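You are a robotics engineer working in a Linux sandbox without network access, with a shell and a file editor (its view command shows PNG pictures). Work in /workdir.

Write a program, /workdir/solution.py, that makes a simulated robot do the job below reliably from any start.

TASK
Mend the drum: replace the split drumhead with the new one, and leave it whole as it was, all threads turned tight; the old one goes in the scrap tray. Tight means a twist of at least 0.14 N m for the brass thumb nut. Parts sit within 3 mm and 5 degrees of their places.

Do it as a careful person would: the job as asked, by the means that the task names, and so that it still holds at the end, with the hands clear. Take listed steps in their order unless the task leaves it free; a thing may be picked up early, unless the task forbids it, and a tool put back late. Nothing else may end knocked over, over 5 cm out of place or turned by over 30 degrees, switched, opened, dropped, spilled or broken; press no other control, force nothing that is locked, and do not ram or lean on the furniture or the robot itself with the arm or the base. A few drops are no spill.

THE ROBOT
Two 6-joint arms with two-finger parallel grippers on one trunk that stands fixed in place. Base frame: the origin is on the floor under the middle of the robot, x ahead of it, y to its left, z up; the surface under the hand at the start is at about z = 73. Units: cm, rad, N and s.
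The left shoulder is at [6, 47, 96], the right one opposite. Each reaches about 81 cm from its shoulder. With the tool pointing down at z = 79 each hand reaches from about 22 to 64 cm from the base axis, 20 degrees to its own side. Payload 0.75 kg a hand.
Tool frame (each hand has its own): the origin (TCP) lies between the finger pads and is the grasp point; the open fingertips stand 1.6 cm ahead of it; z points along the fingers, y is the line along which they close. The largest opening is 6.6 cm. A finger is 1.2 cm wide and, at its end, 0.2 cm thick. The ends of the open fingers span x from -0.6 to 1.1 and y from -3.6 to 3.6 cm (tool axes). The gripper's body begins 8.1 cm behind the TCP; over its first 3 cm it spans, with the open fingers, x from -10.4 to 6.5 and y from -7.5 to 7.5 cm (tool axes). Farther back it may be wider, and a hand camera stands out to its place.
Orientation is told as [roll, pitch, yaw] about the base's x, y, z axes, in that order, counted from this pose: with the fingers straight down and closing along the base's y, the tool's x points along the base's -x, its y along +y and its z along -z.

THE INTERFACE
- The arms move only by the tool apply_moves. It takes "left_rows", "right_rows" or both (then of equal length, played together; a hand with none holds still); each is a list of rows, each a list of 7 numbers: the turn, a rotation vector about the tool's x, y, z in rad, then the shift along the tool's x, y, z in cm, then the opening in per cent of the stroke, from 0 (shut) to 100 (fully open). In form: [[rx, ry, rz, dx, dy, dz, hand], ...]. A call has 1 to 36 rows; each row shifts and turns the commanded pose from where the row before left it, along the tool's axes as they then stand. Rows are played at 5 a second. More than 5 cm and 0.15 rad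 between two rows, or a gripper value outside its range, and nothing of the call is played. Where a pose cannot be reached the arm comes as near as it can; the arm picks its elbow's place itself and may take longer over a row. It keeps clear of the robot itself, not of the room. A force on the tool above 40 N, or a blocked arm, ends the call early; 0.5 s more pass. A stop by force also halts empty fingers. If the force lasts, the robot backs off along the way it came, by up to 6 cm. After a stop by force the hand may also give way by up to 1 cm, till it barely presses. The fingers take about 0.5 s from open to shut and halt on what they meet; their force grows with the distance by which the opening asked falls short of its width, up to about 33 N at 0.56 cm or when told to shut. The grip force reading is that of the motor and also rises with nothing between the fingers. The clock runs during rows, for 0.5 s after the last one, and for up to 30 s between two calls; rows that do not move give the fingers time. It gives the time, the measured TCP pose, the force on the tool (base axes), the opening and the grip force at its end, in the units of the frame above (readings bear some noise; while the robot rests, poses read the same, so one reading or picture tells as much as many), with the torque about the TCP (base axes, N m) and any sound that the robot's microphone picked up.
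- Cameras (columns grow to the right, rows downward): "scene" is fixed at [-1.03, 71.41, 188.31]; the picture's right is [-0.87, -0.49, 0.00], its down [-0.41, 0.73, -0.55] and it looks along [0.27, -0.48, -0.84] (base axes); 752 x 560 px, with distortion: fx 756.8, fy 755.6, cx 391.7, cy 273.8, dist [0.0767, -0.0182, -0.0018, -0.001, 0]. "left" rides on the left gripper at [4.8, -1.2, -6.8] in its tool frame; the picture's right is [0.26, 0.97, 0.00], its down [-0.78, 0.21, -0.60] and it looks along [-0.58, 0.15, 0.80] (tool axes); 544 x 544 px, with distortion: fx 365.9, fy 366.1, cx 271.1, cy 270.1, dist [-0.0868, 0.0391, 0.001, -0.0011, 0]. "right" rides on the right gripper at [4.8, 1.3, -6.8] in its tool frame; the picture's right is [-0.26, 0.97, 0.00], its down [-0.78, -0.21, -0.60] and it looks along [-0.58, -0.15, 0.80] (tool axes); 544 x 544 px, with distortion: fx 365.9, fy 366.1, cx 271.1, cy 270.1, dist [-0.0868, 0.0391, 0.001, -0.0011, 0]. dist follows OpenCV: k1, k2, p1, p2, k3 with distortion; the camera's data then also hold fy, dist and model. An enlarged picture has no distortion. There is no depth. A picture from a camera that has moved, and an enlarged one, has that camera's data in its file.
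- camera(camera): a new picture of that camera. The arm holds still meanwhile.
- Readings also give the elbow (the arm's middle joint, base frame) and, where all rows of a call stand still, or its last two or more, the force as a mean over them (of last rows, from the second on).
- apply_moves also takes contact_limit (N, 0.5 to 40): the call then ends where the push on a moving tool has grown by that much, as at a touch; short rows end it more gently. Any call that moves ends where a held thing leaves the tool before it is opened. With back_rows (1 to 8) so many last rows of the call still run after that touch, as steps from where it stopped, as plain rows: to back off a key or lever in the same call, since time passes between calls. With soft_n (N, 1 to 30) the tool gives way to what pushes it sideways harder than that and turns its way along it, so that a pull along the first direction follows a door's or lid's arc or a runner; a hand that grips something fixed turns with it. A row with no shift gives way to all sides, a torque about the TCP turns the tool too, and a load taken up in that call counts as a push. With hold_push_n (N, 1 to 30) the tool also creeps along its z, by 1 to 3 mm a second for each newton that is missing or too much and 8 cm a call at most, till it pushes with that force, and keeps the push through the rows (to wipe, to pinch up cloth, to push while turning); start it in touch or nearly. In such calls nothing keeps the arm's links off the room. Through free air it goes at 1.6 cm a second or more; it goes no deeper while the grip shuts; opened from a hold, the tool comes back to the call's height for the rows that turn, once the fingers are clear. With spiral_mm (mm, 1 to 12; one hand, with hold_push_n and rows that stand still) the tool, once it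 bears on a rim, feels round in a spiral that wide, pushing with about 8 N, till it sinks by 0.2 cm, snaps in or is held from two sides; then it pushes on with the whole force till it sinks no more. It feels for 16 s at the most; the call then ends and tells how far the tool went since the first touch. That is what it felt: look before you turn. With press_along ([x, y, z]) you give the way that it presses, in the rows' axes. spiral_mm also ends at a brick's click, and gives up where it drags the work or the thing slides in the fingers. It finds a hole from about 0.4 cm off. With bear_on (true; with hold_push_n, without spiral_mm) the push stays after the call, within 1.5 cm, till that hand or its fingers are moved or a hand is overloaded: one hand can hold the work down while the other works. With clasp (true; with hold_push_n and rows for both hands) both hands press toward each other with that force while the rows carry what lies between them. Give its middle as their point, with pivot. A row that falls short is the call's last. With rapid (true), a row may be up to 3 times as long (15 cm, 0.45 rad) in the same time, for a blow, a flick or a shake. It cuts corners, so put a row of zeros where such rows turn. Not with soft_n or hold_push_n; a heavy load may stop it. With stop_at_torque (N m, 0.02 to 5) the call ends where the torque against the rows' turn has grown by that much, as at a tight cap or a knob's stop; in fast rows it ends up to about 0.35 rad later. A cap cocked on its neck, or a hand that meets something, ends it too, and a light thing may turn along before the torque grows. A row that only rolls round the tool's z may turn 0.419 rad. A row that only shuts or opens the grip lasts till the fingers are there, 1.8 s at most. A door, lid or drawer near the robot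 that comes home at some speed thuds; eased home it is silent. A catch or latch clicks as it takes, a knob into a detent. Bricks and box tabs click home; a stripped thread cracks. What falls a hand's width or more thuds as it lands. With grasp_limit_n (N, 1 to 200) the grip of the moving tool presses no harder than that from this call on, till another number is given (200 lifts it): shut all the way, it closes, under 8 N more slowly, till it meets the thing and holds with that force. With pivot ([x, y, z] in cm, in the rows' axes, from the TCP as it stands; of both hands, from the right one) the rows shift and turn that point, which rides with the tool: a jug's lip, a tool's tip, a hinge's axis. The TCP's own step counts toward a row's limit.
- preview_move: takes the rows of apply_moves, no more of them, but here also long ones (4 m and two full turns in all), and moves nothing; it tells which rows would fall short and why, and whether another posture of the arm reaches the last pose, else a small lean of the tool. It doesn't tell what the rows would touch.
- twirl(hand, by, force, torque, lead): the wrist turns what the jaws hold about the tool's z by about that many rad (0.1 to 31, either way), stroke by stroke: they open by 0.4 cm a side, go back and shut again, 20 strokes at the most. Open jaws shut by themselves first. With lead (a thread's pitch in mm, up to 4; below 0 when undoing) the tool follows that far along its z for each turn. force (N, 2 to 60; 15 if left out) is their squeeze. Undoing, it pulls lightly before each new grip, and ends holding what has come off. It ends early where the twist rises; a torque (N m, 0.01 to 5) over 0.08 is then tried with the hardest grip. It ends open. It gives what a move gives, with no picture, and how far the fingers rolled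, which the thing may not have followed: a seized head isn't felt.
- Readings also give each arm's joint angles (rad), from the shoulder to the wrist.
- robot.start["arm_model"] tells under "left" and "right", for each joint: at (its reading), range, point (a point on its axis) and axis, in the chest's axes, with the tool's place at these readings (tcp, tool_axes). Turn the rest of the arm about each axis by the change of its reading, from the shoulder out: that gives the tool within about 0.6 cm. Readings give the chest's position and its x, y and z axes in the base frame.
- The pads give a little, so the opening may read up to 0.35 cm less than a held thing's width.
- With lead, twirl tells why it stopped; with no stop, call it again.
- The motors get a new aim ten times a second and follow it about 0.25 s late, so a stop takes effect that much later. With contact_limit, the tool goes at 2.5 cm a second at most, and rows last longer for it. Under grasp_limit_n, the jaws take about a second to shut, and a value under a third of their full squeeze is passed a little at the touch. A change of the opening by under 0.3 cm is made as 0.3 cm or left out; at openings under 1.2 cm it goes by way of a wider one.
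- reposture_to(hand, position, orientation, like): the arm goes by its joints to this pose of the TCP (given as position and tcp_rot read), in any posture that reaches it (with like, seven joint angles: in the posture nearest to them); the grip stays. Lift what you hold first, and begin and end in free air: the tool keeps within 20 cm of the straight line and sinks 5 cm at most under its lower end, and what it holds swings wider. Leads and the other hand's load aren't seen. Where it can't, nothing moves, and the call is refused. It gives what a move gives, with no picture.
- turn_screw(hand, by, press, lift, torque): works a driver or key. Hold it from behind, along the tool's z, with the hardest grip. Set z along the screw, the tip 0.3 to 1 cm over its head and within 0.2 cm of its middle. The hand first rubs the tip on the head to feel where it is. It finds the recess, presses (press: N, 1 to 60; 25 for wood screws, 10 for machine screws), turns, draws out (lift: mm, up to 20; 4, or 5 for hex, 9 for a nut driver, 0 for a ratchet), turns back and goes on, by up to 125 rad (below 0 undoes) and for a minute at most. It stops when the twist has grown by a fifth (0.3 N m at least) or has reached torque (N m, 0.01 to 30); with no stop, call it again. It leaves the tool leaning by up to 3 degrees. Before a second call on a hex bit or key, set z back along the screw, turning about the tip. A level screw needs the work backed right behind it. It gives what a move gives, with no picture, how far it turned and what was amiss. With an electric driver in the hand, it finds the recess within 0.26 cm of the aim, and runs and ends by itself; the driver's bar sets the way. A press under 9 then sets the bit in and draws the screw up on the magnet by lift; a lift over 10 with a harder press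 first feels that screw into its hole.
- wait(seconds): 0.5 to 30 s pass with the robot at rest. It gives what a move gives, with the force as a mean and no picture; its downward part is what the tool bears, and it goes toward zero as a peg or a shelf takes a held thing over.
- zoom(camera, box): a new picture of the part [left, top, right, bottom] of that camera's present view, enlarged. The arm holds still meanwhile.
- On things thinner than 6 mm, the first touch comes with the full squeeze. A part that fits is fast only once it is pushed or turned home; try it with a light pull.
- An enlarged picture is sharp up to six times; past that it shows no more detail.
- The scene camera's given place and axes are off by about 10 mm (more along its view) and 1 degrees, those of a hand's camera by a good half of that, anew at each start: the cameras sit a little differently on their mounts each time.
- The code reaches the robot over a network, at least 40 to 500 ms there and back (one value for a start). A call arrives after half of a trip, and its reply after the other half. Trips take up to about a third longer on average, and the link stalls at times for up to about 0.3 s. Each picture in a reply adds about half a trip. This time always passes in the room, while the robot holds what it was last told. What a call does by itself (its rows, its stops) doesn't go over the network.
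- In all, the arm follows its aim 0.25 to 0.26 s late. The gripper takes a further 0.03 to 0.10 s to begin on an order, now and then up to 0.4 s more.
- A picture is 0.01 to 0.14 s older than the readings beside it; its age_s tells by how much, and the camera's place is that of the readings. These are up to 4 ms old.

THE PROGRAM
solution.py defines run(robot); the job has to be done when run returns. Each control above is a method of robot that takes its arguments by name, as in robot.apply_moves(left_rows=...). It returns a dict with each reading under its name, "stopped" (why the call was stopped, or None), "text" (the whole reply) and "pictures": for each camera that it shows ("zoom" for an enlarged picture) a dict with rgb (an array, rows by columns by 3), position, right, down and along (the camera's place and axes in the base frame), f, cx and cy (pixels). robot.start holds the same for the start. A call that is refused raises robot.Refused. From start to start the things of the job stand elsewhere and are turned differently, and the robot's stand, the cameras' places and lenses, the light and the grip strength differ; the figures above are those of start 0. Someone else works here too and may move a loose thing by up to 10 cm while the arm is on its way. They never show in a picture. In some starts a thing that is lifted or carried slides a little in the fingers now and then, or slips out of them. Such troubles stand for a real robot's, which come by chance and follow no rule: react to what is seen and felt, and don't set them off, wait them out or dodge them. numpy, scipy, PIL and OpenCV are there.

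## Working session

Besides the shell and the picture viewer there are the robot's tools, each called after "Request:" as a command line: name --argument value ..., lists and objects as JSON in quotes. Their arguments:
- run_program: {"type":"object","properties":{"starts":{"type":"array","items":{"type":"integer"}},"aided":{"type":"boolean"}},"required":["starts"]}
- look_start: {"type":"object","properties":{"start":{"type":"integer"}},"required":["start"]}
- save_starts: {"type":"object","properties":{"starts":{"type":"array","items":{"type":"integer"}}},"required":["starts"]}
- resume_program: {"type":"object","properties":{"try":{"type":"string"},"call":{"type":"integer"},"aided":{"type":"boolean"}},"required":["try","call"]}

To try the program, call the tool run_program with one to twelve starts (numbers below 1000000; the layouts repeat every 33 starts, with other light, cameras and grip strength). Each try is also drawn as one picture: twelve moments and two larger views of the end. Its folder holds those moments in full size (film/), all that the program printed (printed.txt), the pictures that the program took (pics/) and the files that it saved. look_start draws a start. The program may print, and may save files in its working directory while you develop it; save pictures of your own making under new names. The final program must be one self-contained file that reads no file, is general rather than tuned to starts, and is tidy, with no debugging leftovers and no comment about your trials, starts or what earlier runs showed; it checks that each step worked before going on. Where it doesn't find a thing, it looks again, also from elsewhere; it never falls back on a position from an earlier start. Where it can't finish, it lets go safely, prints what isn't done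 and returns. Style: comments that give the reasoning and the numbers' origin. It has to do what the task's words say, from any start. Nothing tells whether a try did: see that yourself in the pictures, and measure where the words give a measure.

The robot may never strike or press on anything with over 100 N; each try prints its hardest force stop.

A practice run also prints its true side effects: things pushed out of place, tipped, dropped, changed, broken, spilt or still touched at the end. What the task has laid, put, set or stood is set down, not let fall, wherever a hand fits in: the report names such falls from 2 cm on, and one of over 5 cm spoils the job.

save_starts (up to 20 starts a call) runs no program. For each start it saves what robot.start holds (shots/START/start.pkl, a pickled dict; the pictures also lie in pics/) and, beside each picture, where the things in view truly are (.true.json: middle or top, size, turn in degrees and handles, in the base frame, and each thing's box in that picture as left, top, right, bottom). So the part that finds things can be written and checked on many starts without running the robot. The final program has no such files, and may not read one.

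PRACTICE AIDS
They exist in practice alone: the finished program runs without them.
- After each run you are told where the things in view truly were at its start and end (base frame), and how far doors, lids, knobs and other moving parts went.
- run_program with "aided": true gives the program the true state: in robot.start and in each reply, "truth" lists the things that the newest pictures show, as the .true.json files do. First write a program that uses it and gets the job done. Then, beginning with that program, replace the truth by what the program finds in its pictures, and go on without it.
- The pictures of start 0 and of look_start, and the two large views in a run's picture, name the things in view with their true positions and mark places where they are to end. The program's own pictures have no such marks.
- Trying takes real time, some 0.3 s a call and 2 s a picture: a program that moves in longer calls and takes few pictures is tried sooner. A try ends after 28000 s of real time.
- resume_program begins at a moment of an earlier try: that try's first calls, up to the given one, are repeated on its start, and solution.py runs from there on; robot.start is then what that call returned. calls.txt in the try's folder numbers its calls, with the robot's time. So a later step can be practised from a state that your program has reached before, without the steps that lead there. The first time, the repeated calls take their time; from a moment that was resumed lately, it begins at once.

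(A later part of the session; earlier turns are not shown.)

```bash
cd /workdir && cat parts/40*.py parts/50*.py
```

```text
# ---------------------------------------------------------------- seeing and getting about

REACH = 56.0   # level distance from a shoulder at which the fingers can still work straight down
SEEN = 0.72    # share of its edges that a thing in view shows; other things give 0.5 at most
APART = 17.0   # between the two hands' axes; at 11 the robot's own guard steps in
MOVED = 13.0   # how far from its last place a loose thing is looked for


class Workshop:
    """Both arms, what is known of the table, and how far the drum is taken apart."""

    # Bearing toward the robot's middle, distance from the shoulder and lean of each survey view.
    SURVEY = [(1.1, 28, 0.05), (0.8, 40, 0.25), (0.0, 36, 0.25), (0.15, 22, -0.1)]
    # Distance, lean, yaw and roll of the calibration views: they turn each wrist joint both ways.
    CALIBRATION = [(32, 0.1, 0, 0), (27, 0, -0.8, 0), (27, 0, 0.8, 0),
                   (24, 0.5, 0, 0), (26, 0.1, 0, 0.3), (26, 0.1, 0, -0.3)]

    def __init__(self, robot):
        self.arms = [Arm(robot, side, robot.start) for side in ("left", "right")]
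        self.nuts = {k: 0.0 for k in range(6)}  # those on their studs, and how high above the ear
        self.hoop_on = self.head_on = True
        self.bench = None
        self.amiss = []  # what has gone wrong without stopping the job

    @property
    def drum_shape(self):
        return drum_shape(self.nuts, self.hoop_on, self.head_on)

    def other(self, arm):
        return self.arms[1 - self.arms.index(arm)]

    @staticmethod
    def home(arm):
        return arm.posture(downward([24, arm.sign * 42, 108], 0))

    def survey(self):
        """Calibrate both arms on the drum, then map the table with the same pictures."""
        for arm in self.arms:
            arm.swing(self.home(arm))
        for height in (112, 118):
            shots = []
            for arm in self.arms:
                for inward, distance, lean in self.SURVEY:
                    yaw = -arm.sign * inward
                    place = arm.chain.shoulder * [1, 1, 0] + heading(yaw) * distance + UP * height
                    arm.swing(arm.posture(pose(place, rot(UP * yaw) @ rot([0, -lean, 0]) @ TOOL_DOWN)))
                    shots.append((arm, arm.picture()))
            drum = self.best_of(shots, self.drum_shape, TABLE, tilt=0.06, rise=2)
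            drum = None if drum is None else self.calibrate(drum, shots)
            if drum is None:
                continue
            self.drum = Thing(drum, EAR_END, EAR_TOP + NUT_H + 0.7)
            head = self.best_of(shots, HEAD, TABLE - 0.5, others=[self.drum])  # its rest is lower than the shell
            tray = self.best_of(shots, TRAY, TABLE, others=[self.drum])
            if head is not None and tray is not None:
                self.new_head, self.tray = Thing(head, RING_R, SKIN - 0.5), Thing(tray, TRAY_HALF, TRAY_TOP, True)
                self.drum_home = Thing(drum, EAR_END, 0.0)
                self.bench = Bench(bare_table([s for _, s in shots]), [self.drum, self.new_head, self.tray])
                LOG('bench', drum[:2, 3], head[:2, 3], tray[:2, 3], self.bench.near, self.bench.right, self.bench.left)  #dbg
                return
        raise Trouble("the drum, the new head and the tray were not all found")

    def best_of(self, shots, shape, z, **options):
        """The level pose from the nearest of the shots that show the shape well, or None."""
        found = []
        for arm, shot in shots:
            self.place_shot(arm, shot)
            fit = find(shot, shape, flat(45, 0, z), 100, **options)
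            if fit.share > 0.8:
                found.append((norm(fit.T[:3, 3] - shot.T[:3, 3]) - 100 * fit.share, len(found), fit.T))
        return levelled(min(found)[2], z) if found else None

    @staticmethod
    def place_shot(arm, shot):
        """Give a shot taken with open fingers the pose that the newest calibration tells."""
        T = arm.chain.forward(shot.q + arm.offset)[0]
        shot.T, shot.hidden[:] = T @ arm.mount, 0
        for hull in finger_hulls(STROKE):
            shot.hide(apply(T, hull))

    def calibrate(self, drum, shots):
        """Returns the drum's pose, or None. The views are taken anew if they disagree, as they do
        where the drum is moved meanwhile."""
        for _ in range(3):
            calibration = Calibration(self.arms, drum)
            for arm in self.arms:
                for i, (distance, lean, yaw, roll) in enumerate(self.CALIBRATION):
                    postures = (arm.posture(arm.viewing(drum[:3, 3] + UP * 6, distance, lean + more, yaw, roll))
                                for more in (0, 0.15, 0.3, 0.45, 0.6))
                    q = next((q for q in postures if q is not None), None)
                    if q is None:
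                        continue
                    arm.swing(q)
                    shot = arm.picture()
                    if i < 3 and calibration.add_fingers(arm, shot):
                        calibration.solve()
                    self.place_shot(arm, shot)
                    shots.append((arm, shot))
                    fit = find(shot, self.drum_shape, drum, MOVED, tilt=0.06, rise=2)
                    if fit.share > SEEN:
                        fit = fit_edges([shot], self.drum_shape, fit.T, [2, 2, 2, 0.06, 0.06, 0.1], (6, 4))
                        calibration.add_drum(arm, shot, fit)
                        drum = calibration.solve()
                    LOG('cal', arm.side, i, round(fit.share, 2), fit.count, untwist(inv(drum) @ fit.T))  #dbg
                arm.swing(self.home(arm))
            LOG('cal', calibration.x, (calibration.residuals(calibration.x) ** 2).sum())  #dbg
            if calibration.sound():
                return drum
        return None

    def clearance(self, arm, T, besides=()):
        fingers = [[0, side * (arm.opening * STROKE / 200 + 0.3), TIP] for side in (1, -1)]
        return self.bench.clearance(apply(T, np.vstack([GRIPPER, fingers, arm.load])), besides)

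    def go(self, arm, q, width=None, pace=1.0, company=False):
        """Swing to q through free air, by a higher way where the direct one passes too close.
        The other arm makes way first, unless its company is wanted."""
        other = self.other(arm)
        if not company and np.abs(other.q - self.home(other)).max() > 0.2:
            self.go(other, self.home(other), company=True)
        A, B = (arm.chain.forward(x + arm.offset)[0] for x in (arm.q, q))
        margin = min(2.0, self.clearance(arm, A) - 0.2, self.clearance(arm, B) - 0.2)
        for rise, inward in ((0, 0), (3, 0), (6, 0), (3, 8), (6, 8), (10, 0), (10, 12), (16, 12)):
            stops = [self.raised(arm, arm.q, rise), self.raised(arm, q, rise), q] if rise else [q]
            if inward:
                stops.insert(1, self.raised(arm, (arm.q + q) / 2, rise, inward))
            way = [a + (b - a) * t for a, b in zip([arm.q] + stops, stops) for t in np.linspace(0.05, 1, 20)]
            if all(self.clearance(arm, arm.chain.forward(x + arm.offset)[0]) > margin for x in way):
                break
        else:
            stops = [self.raised(arm, arm.q, 10), self.home(arm), self.raised(arm, q, 10), q]
        LOG('go', arm.side, B[:3, 3], 'rise', rise, len(stops), round(margin, 1))  #dbg
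        return arm.swing(*stops, width=width, pace=pace)

    @staticmethod
    def raised(arm, q, rise, inward=0.0):
        """The posture that much higher and nearer; drawn in more where it would be out of reach."""
        T = arm.chain.forward(q + arm.offset)[0]
        for more in (0.0, 0.3, 0.6, 1.0):
            higher = arm.solve(shifted(T, rise * UP - (inward + more * rise) * heading(arm.toward(T[:3, 3]))), q)
            if higher is not None:
                return higher
        return q

    def view(self, arm, target, distance, yaw=0.0, **options):
        """Take the hand to where it sees the target; returns the picture, or None."""
        for lean in (0, 0.15, -0.15, 0.3, -0.3, 0.45, 0.6, 0.75):
            T = arm.viewing(target, distance, lean, yaw)
            q = arm.posture(T) if self.clearance(arm, T) > 3 else None
            if q is not None:
                self.go(arm, q, None if len(arm.load) else STROKE, **options)
                return arm.look()
        return None

    def locate(self, thing, shape, name, arm=None, **looseness):
        """Bring a thing's pose up to date, from farther and farther off until it is seen. Returns
        the pose as fitted, with its tilt and height, and the picture."""
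        arm = arm or min(self.arms, key=lambda a: a.distance(thing.at))
        others = [t for t in self.bench.things if t.half > REST_R and t.gap(thing.at) > 0]
        for looker, distance, yaw in ((arm, 27, 0), (arm, 38, 0.5), (self.other(arm), 38, 0), (arm, 42, -0.5)):
            shot = self.view(looker, thing.at + UP * shape.height, distance, yaw)
            if shot is None:
                continue
            fit = match([shot], shape, thing.T, **looseness)
            if fit.share < SEEN + 0.13:
                fit = max(fit, find(shot, shape, thing.T, MOVED, others, **looseness), key=lambda f: f.share)
            keep(shot, name, (shape, fit.T)); LOG('locate', name, round(fit.share, 2), fit.count, untwist(inv(thing.T) @ fit.T))  #dbg
            if fit.share > SEEN:
                thing.T = levelled(fit.T, thing.at[2])
                return fit.T, shot
        raise Trouble(f"the {name} is not to be seen")

    def close_look(self, shot, thing, shape, pivot=ORIGIN, swing=0.0, step=0.1, tilt=0.005, rise=0.12, enough=0.62):
        """Fit a thing in a picture from close by, where reflections take more of its edges; returns
        its pose as this camera tells it, or None."""
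        fit = match_turned(shot, shape, thing.T, pivot, swing, tilt=tilt, rise=rise, step=step)
        keep(shot, 'close', (shape, fit.T)); LOG('close', round(fit.share, 2), fit.count, untwist(inv(thing.T) @ fit.T))  #dbg
        if fit.share < enough or fit.count < 30:
            return None
        thing.T = levelled(fit.T, thing.at[2])
        return fit.T

    def watch(self, arm, poses):
        """Take the other hand to where it sees the drum, well apart from this hand at these poses,
        and fit the drum. Whatever it measures near there shares its errors with that fit."""
        eye, target = self.other(arm), self.drum.at + UP * 6
        shaft = np.outer(np.linspace(-24, TIP, 9), UP)
        busy = np.vstack([apply(T, shaft) for T in poses])
        for distance, lean in ((27, 0.1), (27, 0.25), (31, 0.25), (31, 0.4), (36, 0.4), (36, 0.55), (42, 0.55), (42, 0.7)):
            T = eye.viewing(target, distance, lean)
            q = eye.posture(T)
            apart = np.linalg.norm(apply(T, shaft)[:, None] - busy, axis=-1).min()
            if q is not None and apart > APART and self.clearance(eye, T) > 3:
                LOG('watch', distance, lean, apart)  #dbg
                self.go(eye, q, STROKE, company=True)
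                return
        raise Trouble("the drum cannot be watched by the free hand")

    def watched(self, arm):
        """The other hand's picture, with this hand marked as covering the view."""
        shot = self.other(arm).look()
        arm.picture()  # its pose at about the same moment
        for hull in (*finger_hulls(arm.width), GRIPPER):
            shot.hide(apply(arm.T, hull), 8)
        return shot

    def free_spots(self, arm, near, room, edge, handle=0.0, from_drum=0.0):
        """Places on the table with so much room, the nearest to `near` first. The arm reaches a
        point that lies `handle` short of each."""
        bench, distance = self.bench, arm.distance(GRID) - handle
        drum = np.minimum(self.drum.gap(GRID), self.drum_home.gap(GRID))
        free = ((bench.room(GRID) > room) & (drum > max(room, from_drum)) & (bench.from_edge(GRID) > edge)
                & (bench.from_clutter(GRID) > max(room + 2, 11)) & (distance > 26) & (distance < REACH - 3))
        spots = GRID[::2, ::2][free[::2, ::2]]
        order = np.argsort(np.linalg.norm(spots - near[:2], axis=1))
        return np.c_[spots[order], np.full(len(order), TABLE)]


# ---------------------------------------------------------------- holding the hoop's wall

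HARD = 200.0    # this grasp limit lifts the limit: about 33 N
RUN_FORCE = 18  # this grip slips on a nut's knurl before the drum starts to turn on the table
ROLL = 2.9      # the wrist rolls 3.05 rad either way
WALL_OPEN = 3.0


def holds_wall(arm):
    return 0.1 < arm.width < 0.8


class Dragging(Workshop):
    """The arms stand far apart, so part of the stud circle is beyond both. The drum is then
    drawn nearer and turned by the hoop's wall, and put back afterwards."""

    def wall_grips(self):
        """Each arm with each tool pose (hoop's frame) that has the wall between the pads, with the
        fingertips a quarter centimetre over the skin. Midway between two ears the wall has a slight
        kink that lets it swivel in the grip, so it is taken an eighth of the way to either side."""
        for arm in self.arms:
            for a in np.add.outer(np.arange(6), (0.375, 0.625)).ravel() * math.pi / 3:
                for side in (1, -1):
                    p = heading(a) * (HOOP_IN + HOOP_OUT) / 2 + UP * (SKIN + 0.25 + TIP)
                    yield arm, downward(p, a + side * math.pi / 2) @ pose([-PAD_MIDDLE, 0, 0])

    @staticmethod
    def followed(arm, poses):
        """For how many of these upright tool poses in a row the arm's reach and wrist roll suffice."""
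        rolled = np.unwrap([wrap(arm.toward(T[:3, 3]) - bearing(-T[:3, 0])) for T in poses])
        good = (np.abs(rolled) < ROLL - 0.1) & (arm.distance(np.array(poses)[:, :3, 3]) < REACH + 1.5)
        return int(np.r_[good, False].argmin())

    def grip_wall(self, arm, thing, shape, grip, **looseness):
        """Close on the wall of the hoop, on the drum or off it; False where it was not there."""
        q = arm.posture(shifted(thing.T @ grip, UP * 4))
        if q is None:
            return False
        self.go(arm, q, WALL_OPEN)
        T = self.close_look(arm.look(), thing, shape, **looseness)
        if T is None:
            return False
        G = downward(apply(T, grip[:3, 3]), bearing(-(T @ grip)[:3, 0]))
        arm.move(shifted(G, UP * 1.8), G, step=1.0)
        arm.settle(G, (0.3, 0.2, 0.12))
        arm.hand(0, HARD)
        LOG('wall', arm.side, arm.width, untwist(inv(G) @ arm.T))  #dbg
        if holds_wall(arm):
            return True
        self.let_go(arm, WALL_OPEN)
        return False

    @staticmethod
    def let_go(arm, width):
        arm.hand(width)
        arm.load = NOTHING
        arm.rise(4, 1.5)

    def shift_drum(self, goal):
        for attempt in range(8):
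            self.locate(self.drum, self.drum_shape, "drum")
            off = untwist(inv(self.drum.T) @ goal)
            LOG('shift', off, brief(self.arms[0].robot, 'shell'))  #dbg
            if norm(off[:3]) + 8 * abs(off[5]) < 1.5 + 0.5 * attempt:  # small moves get lost in the joints
                return
            way = [blend(self.drum.T, goal, t) for t in np.linspace(0, 1, 21)]

            def worth(option):
                poses = [T @ option[1] for T in way]
                n = self.followed(option[0], poses)
                return n, -option[0].distance(poses[0][:3, 3]) - option[0].distance(poses[max(n - 1, 0)][:3, 3])

            arm, grip = max(self.wall_grips(), key=worth)
            n = worth((arm, grip))[0]
            if n < 2:
                break
            if self.grip_wall(arm, self.drum, self.drum_shape, grip):
                grip = inv(self.drum.T) @ arm.T
                steps = int((n - 1) / 20 * (norm(off[:3]) + 8 * abs(off[5]))) + 1  # about 1 cm each
                arm.move(*[blend(self.drum.T, way[n - 1], (i + 1) / steps) @ grip for i in range(steps)], step=1.5)
                arm.settle(way[n - 1] @ grip, (0.3, 0.3, 0.5), 0.03, tries=2)
                self.drum.T = levelled(arm.T @ inv(grip), TABLE)
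                self.let_go(arm, WALL_OPEN)
        raise Trouble("the drum could not be brought where it was needed")

    def in_reach(self, hands):
        """The studs, each with an arm, that can be worked on now; `hands` lists the arms for each."""
        options = [(arm.distance(apply(self.drum.T, stud(k))), k, arm) for k in hands for arm in hands[k]]
        return [(k, arm) for distance, k, arm in sorted(options, key=lambda o: o[:2]) if distance < REACH]

    def drum_places(self):
        """The places nearby that the drum can be drawn to in a straight line: with room for the ears,
        the shell well on the table, and the fingers clear of the robot's stand."""
        bench, start = self.bench, self.drum.at[:2]
        places = GRID[np.linalg.norm(GRID - start, axis=-1) < 14]
        ways = start + np.linspace(0, 1, 9)[:, None, None] * (places - start)
        needs = ((bench.room(ways, [self.drum]), EAR_END + 1.5), (bench.from_edge(ways), SHELL_R + 3),
                 (ways[..., 0] - PLATFORM_EDGE, STUD_CIRCLE + 5.5))
        return places[np.all([room.min(0) > min(need, room[0, 0] - 0.5) for room, need in needs], 0)]

    def bring_in_reach(self, hands):
        """Move the drum to where most of these studs are in reach, by the shortest way there and home."""
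        self.locate(self.drum, self.drum_shape, "drum")
        places, start, home = self.drum_places(), self.drum.at, self.drum_home
        detour = np.linalg.norm(places - start[:2], axis=1) + np.linalg.norm(places - home.at[:2], axis=1)
        now, best = bearing(self.drum.T[:3, 0]), (-np.inf,)
        for turn in np.arange(-3.0, 3.01, 0.05):
            count = sum(np.any([arm.distance(places + (rot(UP * (now + turn)) @ stud(k))[:2]) < REACH - 1.3
                                for arm in hands[k]], 0) for k in hands)
            score = 100 * count - detour - 8 * (abs(turn) + abs(wrap(now + turn - bearing(home.T[:3, 0]))))
            best = max(best, (score.max(), *places[score.argmax()], now + turn))
        LOG('bring', best, start, now)  #dbg
        self.shift_drum(flat(best[1], best[2], TABLE, best[3]))
```

```bash
cd /workdir && cat parts/55*.py parts/60*.py
```

```text
# ---------------------------------------------------------------- nuts off their studs

NUT_OPEN = 3.1                                     # clears the nut's head by half a centimetre
KNURL = (NECK_H + NUT_H) / 2                       # the middle of a nut's head
NUT_GRIP = TIP + 0.85                              # how far the TCP stands over a held nut's foot
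LIES_AT = (1.22, math.pi / 2)                      # a fallen nut rests on neck and head, or on its head
LEAN = 0.7                                         # the hand's body then just clears the table
NUT_PARTS = [np.array([heading(a) * r + UP * z for a in np.arange(16) * math.pi / 8 for z in zs])
             for r, zs in ((NECK_R, (0, NECK_H)), (NUT_R, (NECK_H, NUT_H - 0.05)))]


def holds_nut(arm):
    return 1.85 < arm.width < 2.3


def nut_corners(T):
    return apply(T, np.vstack(NUT_PARTS))


def resting(p, tilt, yaw):
    """The pose of a nut that is tilted toward yaw and rests with its head's middle over p."""
    T = pose(R=rot(UP * yaw) @ rot([0, tilt, 0])) @ pose(-UP * KNURL)
    return shifted(T, p - UP * nut_corners(T)[:, 2].min())


def leaning(nut, yaw, lean, turn):
    """The tool pose that leans toward yaw and has the nut's head 5 mm behind its fingertips."""
    R = rot(UP * yaw) @ rot([0, lean, 0]) @ rot(UP * turn) @ TOOL_DOWN
    return pose(apply(nut, UP * KNURL), R) @ pose([-PAD_MIDDLE, 0, 0.5 - TIP])


def overlap(shot, patch, T):
    """Shift the nut at T level until its silhouette lies on the patch; returns the share that
    the two have in common, and the pose."""
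    def middle(mask):
        m = cv2.moments(mask, True)
        return shot.on_plane(np.array([m["m10"], m["m01"]]) / (m["m00"] + 1e-9), apply(T, UP * KNURL)[2])[0]

    T = shifted(T, middle(patch) - apply(T, UP * KNURL))
    for _ in range(2):
        drawn = shot.covered(*(apply(T, part) for part in NUT_PARTS)) & (shot.hidden == 0)
        T = shifted(T, (middle(patch) - middle(drawn)) * drawn.any())
    return (drawn & patch).sum() / (drawn | patch).sum(), T


class LooseNuts(Dragging):

    def __init__(self, robot):
        super().__init__(robot)
        self.parked = {}  # the nuts that stand on the table, by their studs

    @staticmethod
    def close_on_nut(arm, foot, force):
        """Shut the fingers on the nut whose foot is at that place; they centre it between them.
        They open again where they meet something else."""
        arm.nut = apply(inv(arm.T), foot) * [1, 0, 1]
        arm.hand(0, force)
        if holds_nut(arm):
            return True
        arm.hand(NUT_OPEN)
        return False

    @staticmethod
    def held_nut(arm, shot):
        """Whether the hand still holds its nut, and where. The shot must not have the fingers masked."""
        if not holds_nut(arm):
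            arm.load = NOTHING
            return False
        nut = arm.T @ pose(arm.nut, TOOL_DOWN)
        found = search_edges([shot], NUT, nut, lattice((0.5, 0.04), (0.12, 0.04), (0.6, 0.04)))
        fit = fit_edges([shot], NUT, found, [0.5, 0.5, 0.5, 0.002, 0.002, 1e-4], (6, 4, 4))
        keep(shot, 'held', (NUT, fit.T)); LOG('held', round(fit.share, 2), fit.count, arm.nut, '->', apply(inv(arm.T), fit.T[:3, 3]))  #dbg
        if fit.share > 0.7:
            arm.nut = apply(inv(arm.T), fit.T[:3, 3])
        arm.load = nut_corners(pose(arm.nut, TOOL_DOWN))
        return True

    def set_nut_down(self, arm, G):
        """The nut stands on a narrow neck and falls if the hand strains against it, so it is
        barely let touch, and the fingers open slowly."""
        arm.move(shifted(G, UP * 0.7), step=1.0)
        arm.move(shifted(G, -UP * 0.05), step=0.2)
        if arm.T[2, 3] > G[2, 3] + 0.15:
            arm.sink(arm.T[2, 3] - G[2, 3])
        LOG('set down', arm.T[:3, 3] - G[:3, 3], arm.force)  #dbg
        arm.wrist([[0.0] * 6 + [100 * width / STROKE] for width in (2.5, 2.5, 2.5, NUT_OPEN)])
        self.let_go(arm, NUT_OPEN)

    def upright_grip(self, arm, p):
        """The upright tool pose for a nut standing at p that leaves the hand most room, and that room."""
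        def room(G):
            return min(self.bench.clearance(apply(G, GRIPPER)), 2.5)
        G = max((arm.upright(p + UP * NUT_GRIP, r) for r in (0, 0.8, -0.8, 1.6, -1.6, 2.4, -2.4)), key=room)
        return G, room(G)

    def note_parked(self, k, nut):
        self.parked[k] = nut
        self.bench.things.append(nut)

    def park_nut(self, arm, k):
        """Stand the held nut, which is stud k's, on a free spot of the table."""
        grips = (self.upright_grip(arm, spot) for spot in self.free_spots(arm, arm.T[:3, 3], 4.2, 4.5, from_drum=7.5))
        G = next((G for G, room in grips if room > 1.5), None)
        if G is None:
            raise Trouble("there is no room on the table for a nut")
        self.go(arm, arm.posture(shifted(G, UP * 3)))
        if self.held_nut(arm, arm.picture()):
            nut = Thing(flat(G[0, 3], G[1, 3], TABLE), NUT_R, NUT_H)
            self.set_nut_down(arm, arm.plumb(nut.at) @ pose(-arm.nut))
            if self.close_look(arm.look(), nut, NUT, enough=0.75) is not None:
                LOG('stood', nut.at, near_truth(arm.robot, 'nut', nut.T))  #dbg
                self.note_parked(k, nut)
                return
        self.retrieve(k, arm.T[:3, 3])

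    def fetch_nut(self, arm, k):
        """Pick stud k's nut off the table. Where that fails, it is looked for and stood up again."""
        nut = self.parked.pop(k)
        self.go(arm, arm.posture(shifted(self.upright_grip(arm, nut.at)[0], UP * 3.5)), NUT_OPEN)
        self.bench.things.remove(nut)
        if self.close_look(arm.look(), nut, NUT, enough=0.75) is not None:
            G = arm.plumb(nut.at + UP * NUT_GRIP)
            arm.move(shifted(G, UP * 1.8), step=1.0)
            arm.settle(shifted(G, UP * 1.8), (0.25, 0.25, 0.5), tries=3)
            arm.move(G, step=0.6)
            T = self.close_look(arm.look(), nut, NUT, step=0.06, rise=0.15)
            if T is not None:
                arm.settle(arm.plumb(T[:3, 3] + UP * NUT_GRIP) @ pose([-0.14, 0, 0]), (0.08, 0.15, 0.17))
                self.close_on_nut(arm, T[:3, 3], HARD)
            arm.rise(3)
            LOG('fetched', arm.width, near_truth(arm.robot, 'nut', arm.T))  #dbg
            if self.held_nut(arm, arm.picture()):
                return True
        self.retrieve(k, nut.at)
        return False

    def strays(self, shot):
        """The patches in the shot that are nuts, but none of those accounted for; each with the
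        place under it, on the table or on the drum's skin."""
        known = [nut.at for nut in self.parked.values()]
        known += [apply(self.drum.T, stud(k) + UP * (EAR_TOP + lift)) for k, lift in self.nuts.items()]
        rest = NUT_PARTS[0] * [REST_R / NECK_R, REST_R / NECK_R, REST_TOP / NECK_H] + [*self.new_head.at[:2], TABLE]
        explained = shot.covered(rest, *(p + NUT_PARTS[1] for p in known))  # the wooden rest has their colour
        for patch in brass_patches(shot):
            if (patch & explained).sum() > 0.15 * patch.sum():
                continue
            share, T = overlap(shot, patch, flat(0, 0, TABLE + SKIN))
            if norm((T[:3, 3] - self.drum.at)[:2]) > HOOP_IN:
                share, T = overlap(shot, patch, flat(0, 0, TABLE))
            p = T[:3, 3]
            if share > 0.55 and self.bench.from_clutter(p) > 0 and min(a.distance(p) for a in self.arms) < REACH + 12:
                yield p, patch

    def spot_nut(self, near):
        """Look about `near`, then in a ring round it, for a stray nut; returns its place."""
        self.locate(self.drum, self.drum_shape, "drum")
        near = np.r_[near[:2], TABLE]
        for target in [near] + [near + heading(a) * 14 for a in np.arange(4) * math.pi / 2]:
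            for arm in sorted(self.arms, key=lambda a: a.distance(target)):
                shot = self.view(arm, target, 36)
                places = [] if shot is None else [p for p, _ in self.strays(shot)]
                if shot is not None: keep(shot, 'spot'); LOG('spot', target, places)  #dbg
                if places:
                    return min(places, key=lambda p: norm(p - near))
        raise Trouble("a nut has got lost")

    def see_nut(self, p):
        """How the stray nut at p rests, from two sides close by: its tilt, yaw and place, or None."""
        arm, views = min(self.arms, key=lambda a: a.distance(p)), []
        for yaw in (0.8, -0.8, 0.0, 1.6, -1.6):
            shots = (self.view(arm, p + UP, distance, yaw) for distance in (16, 21))
            shot = next((shot for shot in shots if shot is not None), None)
            found = [] if shot is None else [(q, patch) for q, patch in self.strays(shot) if norm(q - p) < 2.5]
            if found:
                p, patch = min(found, key=lambda f: norm(f[0] - p))
                views.append((shot, patch))
                keep(shot, 'stray')  #dbg
            if len(views) == 2:
                break
        else:
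            return None
        options = []
        for tilt, yaw in [(0, 0), (math.pi, 0)] + [(t, y) for t in LIES_AT for y in np.arange(48) * math.pi / 24]:
            shares, poses = zip(*(overlap(shot, patch, resting(p, tilt, yaw)) for shot, patch in views))
            A, B = (apply(T, UP * KNURL)[:2] for T in poses)
            options.append((sum(shares) - 0.1 * norm(A - B), tilt, yaw, (*(A + B) / 2, p[2])))
        LOG('see nut', [np.round(o[:3], 2) for o in options[:2]], np.round(max(options)[:3], 2), np.round(max(options)[3], 2), near_truth(arm.robot, 'nut', pose(p)))  #dbg
        _, tilt, yaw, p = max(options)
        return tilt, yaw, np.array(p)

    def way_down(self, arm, G):
        """The posture 5 cm over the tool pose G, or None where the hand has no room or reach there."""
        if self.bench.clearance(apply(G, GRIPPER)) < 0.6:
            return None
        return arm.through([shifted(G, UP * 5), G])

    def stray_grips(self, tilt, yaw, p):
        """The ways to grip a stray nut across its head, those first that allow most righting."""
        for lean in (LEAN, 0, -LEAN / 2, -LEAN) if tilt else (0, LEAN / 2, LEAN):
            for arm in sorted(self.arms, key=lambda a: a.distance(p)):
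                for toward in [yaw] if tilt in LIES_AT else arm.toward(p) + math.pi + np.array([0, 0.8, -0.8, 1.6]):
                    for turn in (0, math.pi):
                        G = leaning(resting(p, tilt, toward), toward, lean, turn)
                        tips = apply(G, [[PAD_MIDDLE, side * 2.2, TIP] for side in (1, -1)])
                        if (p[2] > TABLE + 1 or self.bench.room(tips).min() > 0) and self.way_down(arm, G) is not None:
                            yield arm, toward, lean, turn

    def right_nut(self, tilt, yaw, p):
        """Take a stray nut with the hand leaning one way and set it down in the open with the hand
        leaning the other way. From within 0.36 rad of upright it rocks onto its foot; where that
        cannot be reached, it is laid so that it can next time. Returns where it is then."""
        arm, yaw, lean, turn = next(self.stray_grips(tilt, yaw, p), [None] * 4)
        if arm is None:
            if self.drum.gap(p) > 8:
                raise Trouble("a stray nut cannot be gripped")
            self.shift_drum(shifted(self.drum.T, unit((self.drum.at - p) * [1, 1, 0]) * 6))
            return p
        nut = resting(p, tilt, yaw)
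        self.go(arm, self.way_down(arm, leaning(nut, yaw, lean, turn)), 3.6)
        shot = arm.look()
        for q, patch in self.strays(shot):
            if norm(q - p) < 1.5:
                nut = overlap(shot, patch, nut)[1]
        G = leaning(nut, yaw, lean, turn)
        arm.move(shifted(G, UP * 1.5), step=1.0)
        arm.move(G, step=0.4)
        arm.settle(G, (0.2, 0.3, 0.2), point=UP * TIP)
        self.close_on_nut(arm, nut[:3, 3], RUN_FORCE)
        arm.rise(5)
        LOG('stray grip', arm.side, tilt, yaw, lean, turn, arm.width, near_truth(arm.robot, 'nut', arm.T))  #dbg
        if not holds_nut(arm):
            return p
        arm.load = nut_corners(inv(G) @ nut)
        least = max(tilt - lean - LEAN, 0.0)
        new_tilt = least if least < 0.25 or tilt == math.pi else tilt
        for spot in self.free_spots(arm, arm.chain.shoulder + heading(0) * 36, 7, 7, from_drum=9)[::7]:
            for toward in arm.toward(spot) + np.array([1.57, -1.57, 2.4, -2.4]):
                G = leaning(resting(spot, new_tilt, toward), toward, lean + new_tilt - tilt, turn)
                if self.way_down(arm, G) is not None:
                    self.go(arm, self.way_down(arm, G))
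                    self.set_nut_down(arm, G)
                    LOG('stray set', spot, new_tilt, near_truth(arm.robot, 'nut', G))  #dbg
                    return spot
        raise Trouble("there is no room on the table for a nut")

    def retrieve(self, k, near):
        """Find stud k's nut, which has slipped, fallen or been moved, and get it to stand in reach."""
        LOG('!! retrieve', k, near)  #dbg
        for _ in range(7):
            near = self.spot_nut(near)
            rest = self.see_nut(near)
            if rest is None:
                continue
            tilt, _, p = rest
            if (tilt == 0 and p[2] < TABLE + 1 and self.bench.room(p) > 2.5
                    and any(a.distance(p) < REACH - 1 and self.upright_grip(a, p)[1] > 1 for a in self.arms)):
                self.note_parked(k, Thing(flat(*p), NUT_R, NUT_H))
                return
            near = self.right_nut(*rest)
        raise Trouble("a stray nut could not be stood up")


# ---------------------------------------------------------------- taking the nuts off

PITCH = 0.1      # cm a turn, measured
THREAD = 0.6     # a nut is free once it has risen about this far
OVER_EAR = 1.45  # fingertips over the ear while they turn a nut: about level with the hoop's rim


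class Nuts(LooseNuts):

    def see_ear(self, k, shot, step=0.1, swing=0.17):
        """The pose of the ear's top at stud k as this hand's camera tells it, or None."""
        T = self.close_look(shot, self.drum, self.drum_shape, stud(k), swing, step)
        return None if T is None else T @ pose(stud(k) + UP * EAR_TOP)

    def over_stud(self, arm, k, rolled):
        """Take the hand over stud k, check the drum with the camera facing it, and roll the wrist.
        Returns the ear's pose, or None where the stud is out of reach."""
        for _ in range(3):
            p = apply(self.drum.T, stud(k) + UP * (EAR_TOP + 5 + TIP))
            if arm.distance(p) > REACH + 1:
                return None
            facing = np.clip(wrap(arm.toward(p) - bearing(self.drum.at - p)), -ROLL, ROLL)
            self.go(arm, arm.posture(arm.upright(p, facing)), NUT_OPEN)
            ear = self.see_ear(k, arm.look())
            if ear is not None:
                arm.roll(rolled - arm.rolled)
                return ear
            self.locate(self.drum, self.drum_shape, "drum", arm)
        raise Trouble("a stud is not to be seen from close by")

    def turning_pose(self, arm, k, ear):
        """The pads taper, and at their tips they reach only 1 mm to the far side of the roll axis.
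        So the lower the nut, the more it is taken toward the pads' middle; the drum then just
        rides along in a small circle."""
        aside = max(0.0, 0.22 - 0.36 * self.nuts[k])
        return arm.plumb(ear[:3, 3] + UP * (OVER_EAR + TIP)) @ pose([-aside, 0, 0])

    def straddle(self, arm, k, rolled):
        """Bring the open fingers down about the nut on stud k; False where it is out of reach."""
        ear = self.over_stud(arm, k, rolled)
        if ear is None:
            return False
        G = self.turning_pose(arm, k, ear)
        arm.move(shifted(G, UP * 1.8), step=1.5)
        arm.settle(shifted(G, UP * 1.8), (0.25, 0.25, 0.5), tries=3)
        arm.move(G, step=0.6)
        return True

    def gauge_nut(self, arm, k):
        """From beside the nut, measure how high it stands on its stud. Returns the ear's pose, or
        None where the drum or the nut is not as expected."""
        shot = arm.look()
        ear = self.see_ear(k, shot, 0.06, 0.33)
        if ear is None:
            return None
        nut = search_edges([shot], NUT, ear @ pose(UP * self.nuts[k]), lattice(None, None, (0.5, 0.02)))
        fit = fit_edges([shot], NUT, nut, [0.01, 0.01, 0.3, 0.002, 0.002, 1e-4], (6, 4))
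        LOG('   nut', k, round(fit.share, 2), fit.count, 'lift', round((inv(ear) @ fit.T)[2, 3], 3), 'in tool', (inv(arm.T) @ fit.T)[:3, 3], near_truth(arm.robot, 'nut', fit.T), brief(arm.robot, 'shell')[9:])  #dbg
        if fit.share < 0.55:
            return None
        self.nuts[k] = (inv(ear) @ fit.T)[2, 3]
        return ear

    def pinch_nut(self, arm, k, ear, force):
        """With the open fingers about the nut: centre them on it and shut them."""
        arm.settle(self.turning_pose(arm, k, ear), (0.12, 0.25, 0.17))
        return self.close_on_nut(arm, ear[:3, 3] + UP * self.nuts[k], force)

    @staticmethod
    def wind_back(arm, rolled):
        arm.hand(NUT_OPEN)
        arm.roll(rolled - arm.rolled)

    def nut_is_fast(self, arm, k):
        """A light pull on the gripped nut: while its thread holds, the hand gets no farther from the
        ear, and comes down again. A free nut stays lifted. None where the ear is not to be seen."""
        ear, low = self.see_ear(k, arm.look(), 0.06), arm.T
        if ear is None:
            return None
        arm.move(shifted(low, UP * 1.0), step=0.25)
        shot, ear = arm.look(), ear @ flat(0, 0, 0, k * math.pi / 3)
        shot.hide(nut_corners(arm.T @ pose(arm.nut, TOOL_DOWN)))
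        step = (arm.T[:3, 3] - low[:3, 3]) @ ear[:3, :3]
        options = np.outer(np.arange(-0.3, 1.31, 0.05), np.r_[step, 0, 0, 0])
        risen = search_edges([shot], EAR, ear, options)[2, 3] - ear[2, 3]
        keep(shot, 'pull', (EAR, shifted(ear, UP * risen))); LOG('pull', step, round(risen, 2), arm.width, near_truth(arm.robot, 'nut', arm.T), brief(arm.robot, 'shell'))  #dbg
        if step[2] - risen > 0.4 and holds_nut(arm):
            return False
        arm.move(low, step=0.25)
        return bool(arm.T[2, 3] < low[2, 3] + 0.3) if holds_nut(arm) else None

    def loosen(self, arm, k):
        """Break the gripped nut loose. Its twist is about what the drum's friction on the table
        holds, so the turn is a jerk, which adds the drum's inertia."""
        for _ in range(3):
            before = self.drum.T
            arm.roll(-0.4)
            if self.see_ear(k, arm.look(), swing=0.49) is None:
                return False
            LOG('   break', round(bearing((inv(before) @ self.drum.T)[:3, 0]), 3), brief(arm.robot, 'shell'))  #dbg
            if bearing((inv(before) @ self.drum.T)[:3, 0]) < 0.15:
                return holds_nut(arm)
        return False

    def unscrew(self, arm, k):
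        """With the open fingers about the nut: turn it off its stud and lift it."""
        for _ in range(12):
            ear = self.gauge_nut(arm, k)
            tight = self.nuts[k] < PITCH / 2
            if ear is None or not self.pinch_nut(arm, k, ear, HARD if tight else RUN_FORCE):
                return False
            if tight and not self.loosen(arm, k):
                return False
            if arm.roll(-ROLL - arm.rolled) or not holds_nut(arm):
                return False
            self.nuts[k] += PITCH * ROLL / math.pi
            if self.nuts[k] > THREAD + PITCH / 2:
                fast = self.nut_is_fast(arm, k)
                if fast is None:
                    return False
                if not fast:
                    del self.nuts[k]
                    arm.rise(2, 0.5)
                    self.held_nut(arm, arm.picture())
                    return True
            self.wind_back(arm, ROLL)
        return False

    def give_up_on(self, arm, k):
        """After a failure at stud k: let go, and see whether its nut is still on it."""
        LOG('!! give up', k, arm.width)  #dbg
        self.let_go(arm, NUT_OPEN)
        self.locate(self.drum, self.drum_shape, "drum")
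        foot = apply(self.drum.T, stud(k) + UP * (EAR_TOP + self.nuts[k]))
        shot = self.view(arm, foot + UP * KNURL, 22) or self.view(self.other(arm), foot, 36)
        head = shot.covered(foot + NUT_PARTS[1])
        if not any((patch & head).sum() > 0.4 * head.sum() for patch in brass_patches(shot)):
            del self.nuts[k]
            self.retrieve(k, foot)

    def take_nuts_off(self):
        for _ in range(20):
            hands = {k: self.arms for k in self.nuts}
            if not self.in_reach(hands):
                self.bring_in_reach(hands)
                continue
            k, arm = self.in_reach(hands)[0]
            LOG('#### nut', k, arm.side, arm.robot.t)  #dbg
            if not self.straddle(arm, k, ROLL):
                continue
            if not self.unscrew(arm, k):
                self.give_up_on(arm, k)
            elif holds_nut(arm):
                self.park_nut(arm, k)
            else:
                self.retrieve(k, arm.T[:3, 3])
            checkpoint(self, f'nut {k} off')  #dbg
            if not self.nuts:
                return
        raise Trouble("a nut does not come off")
```

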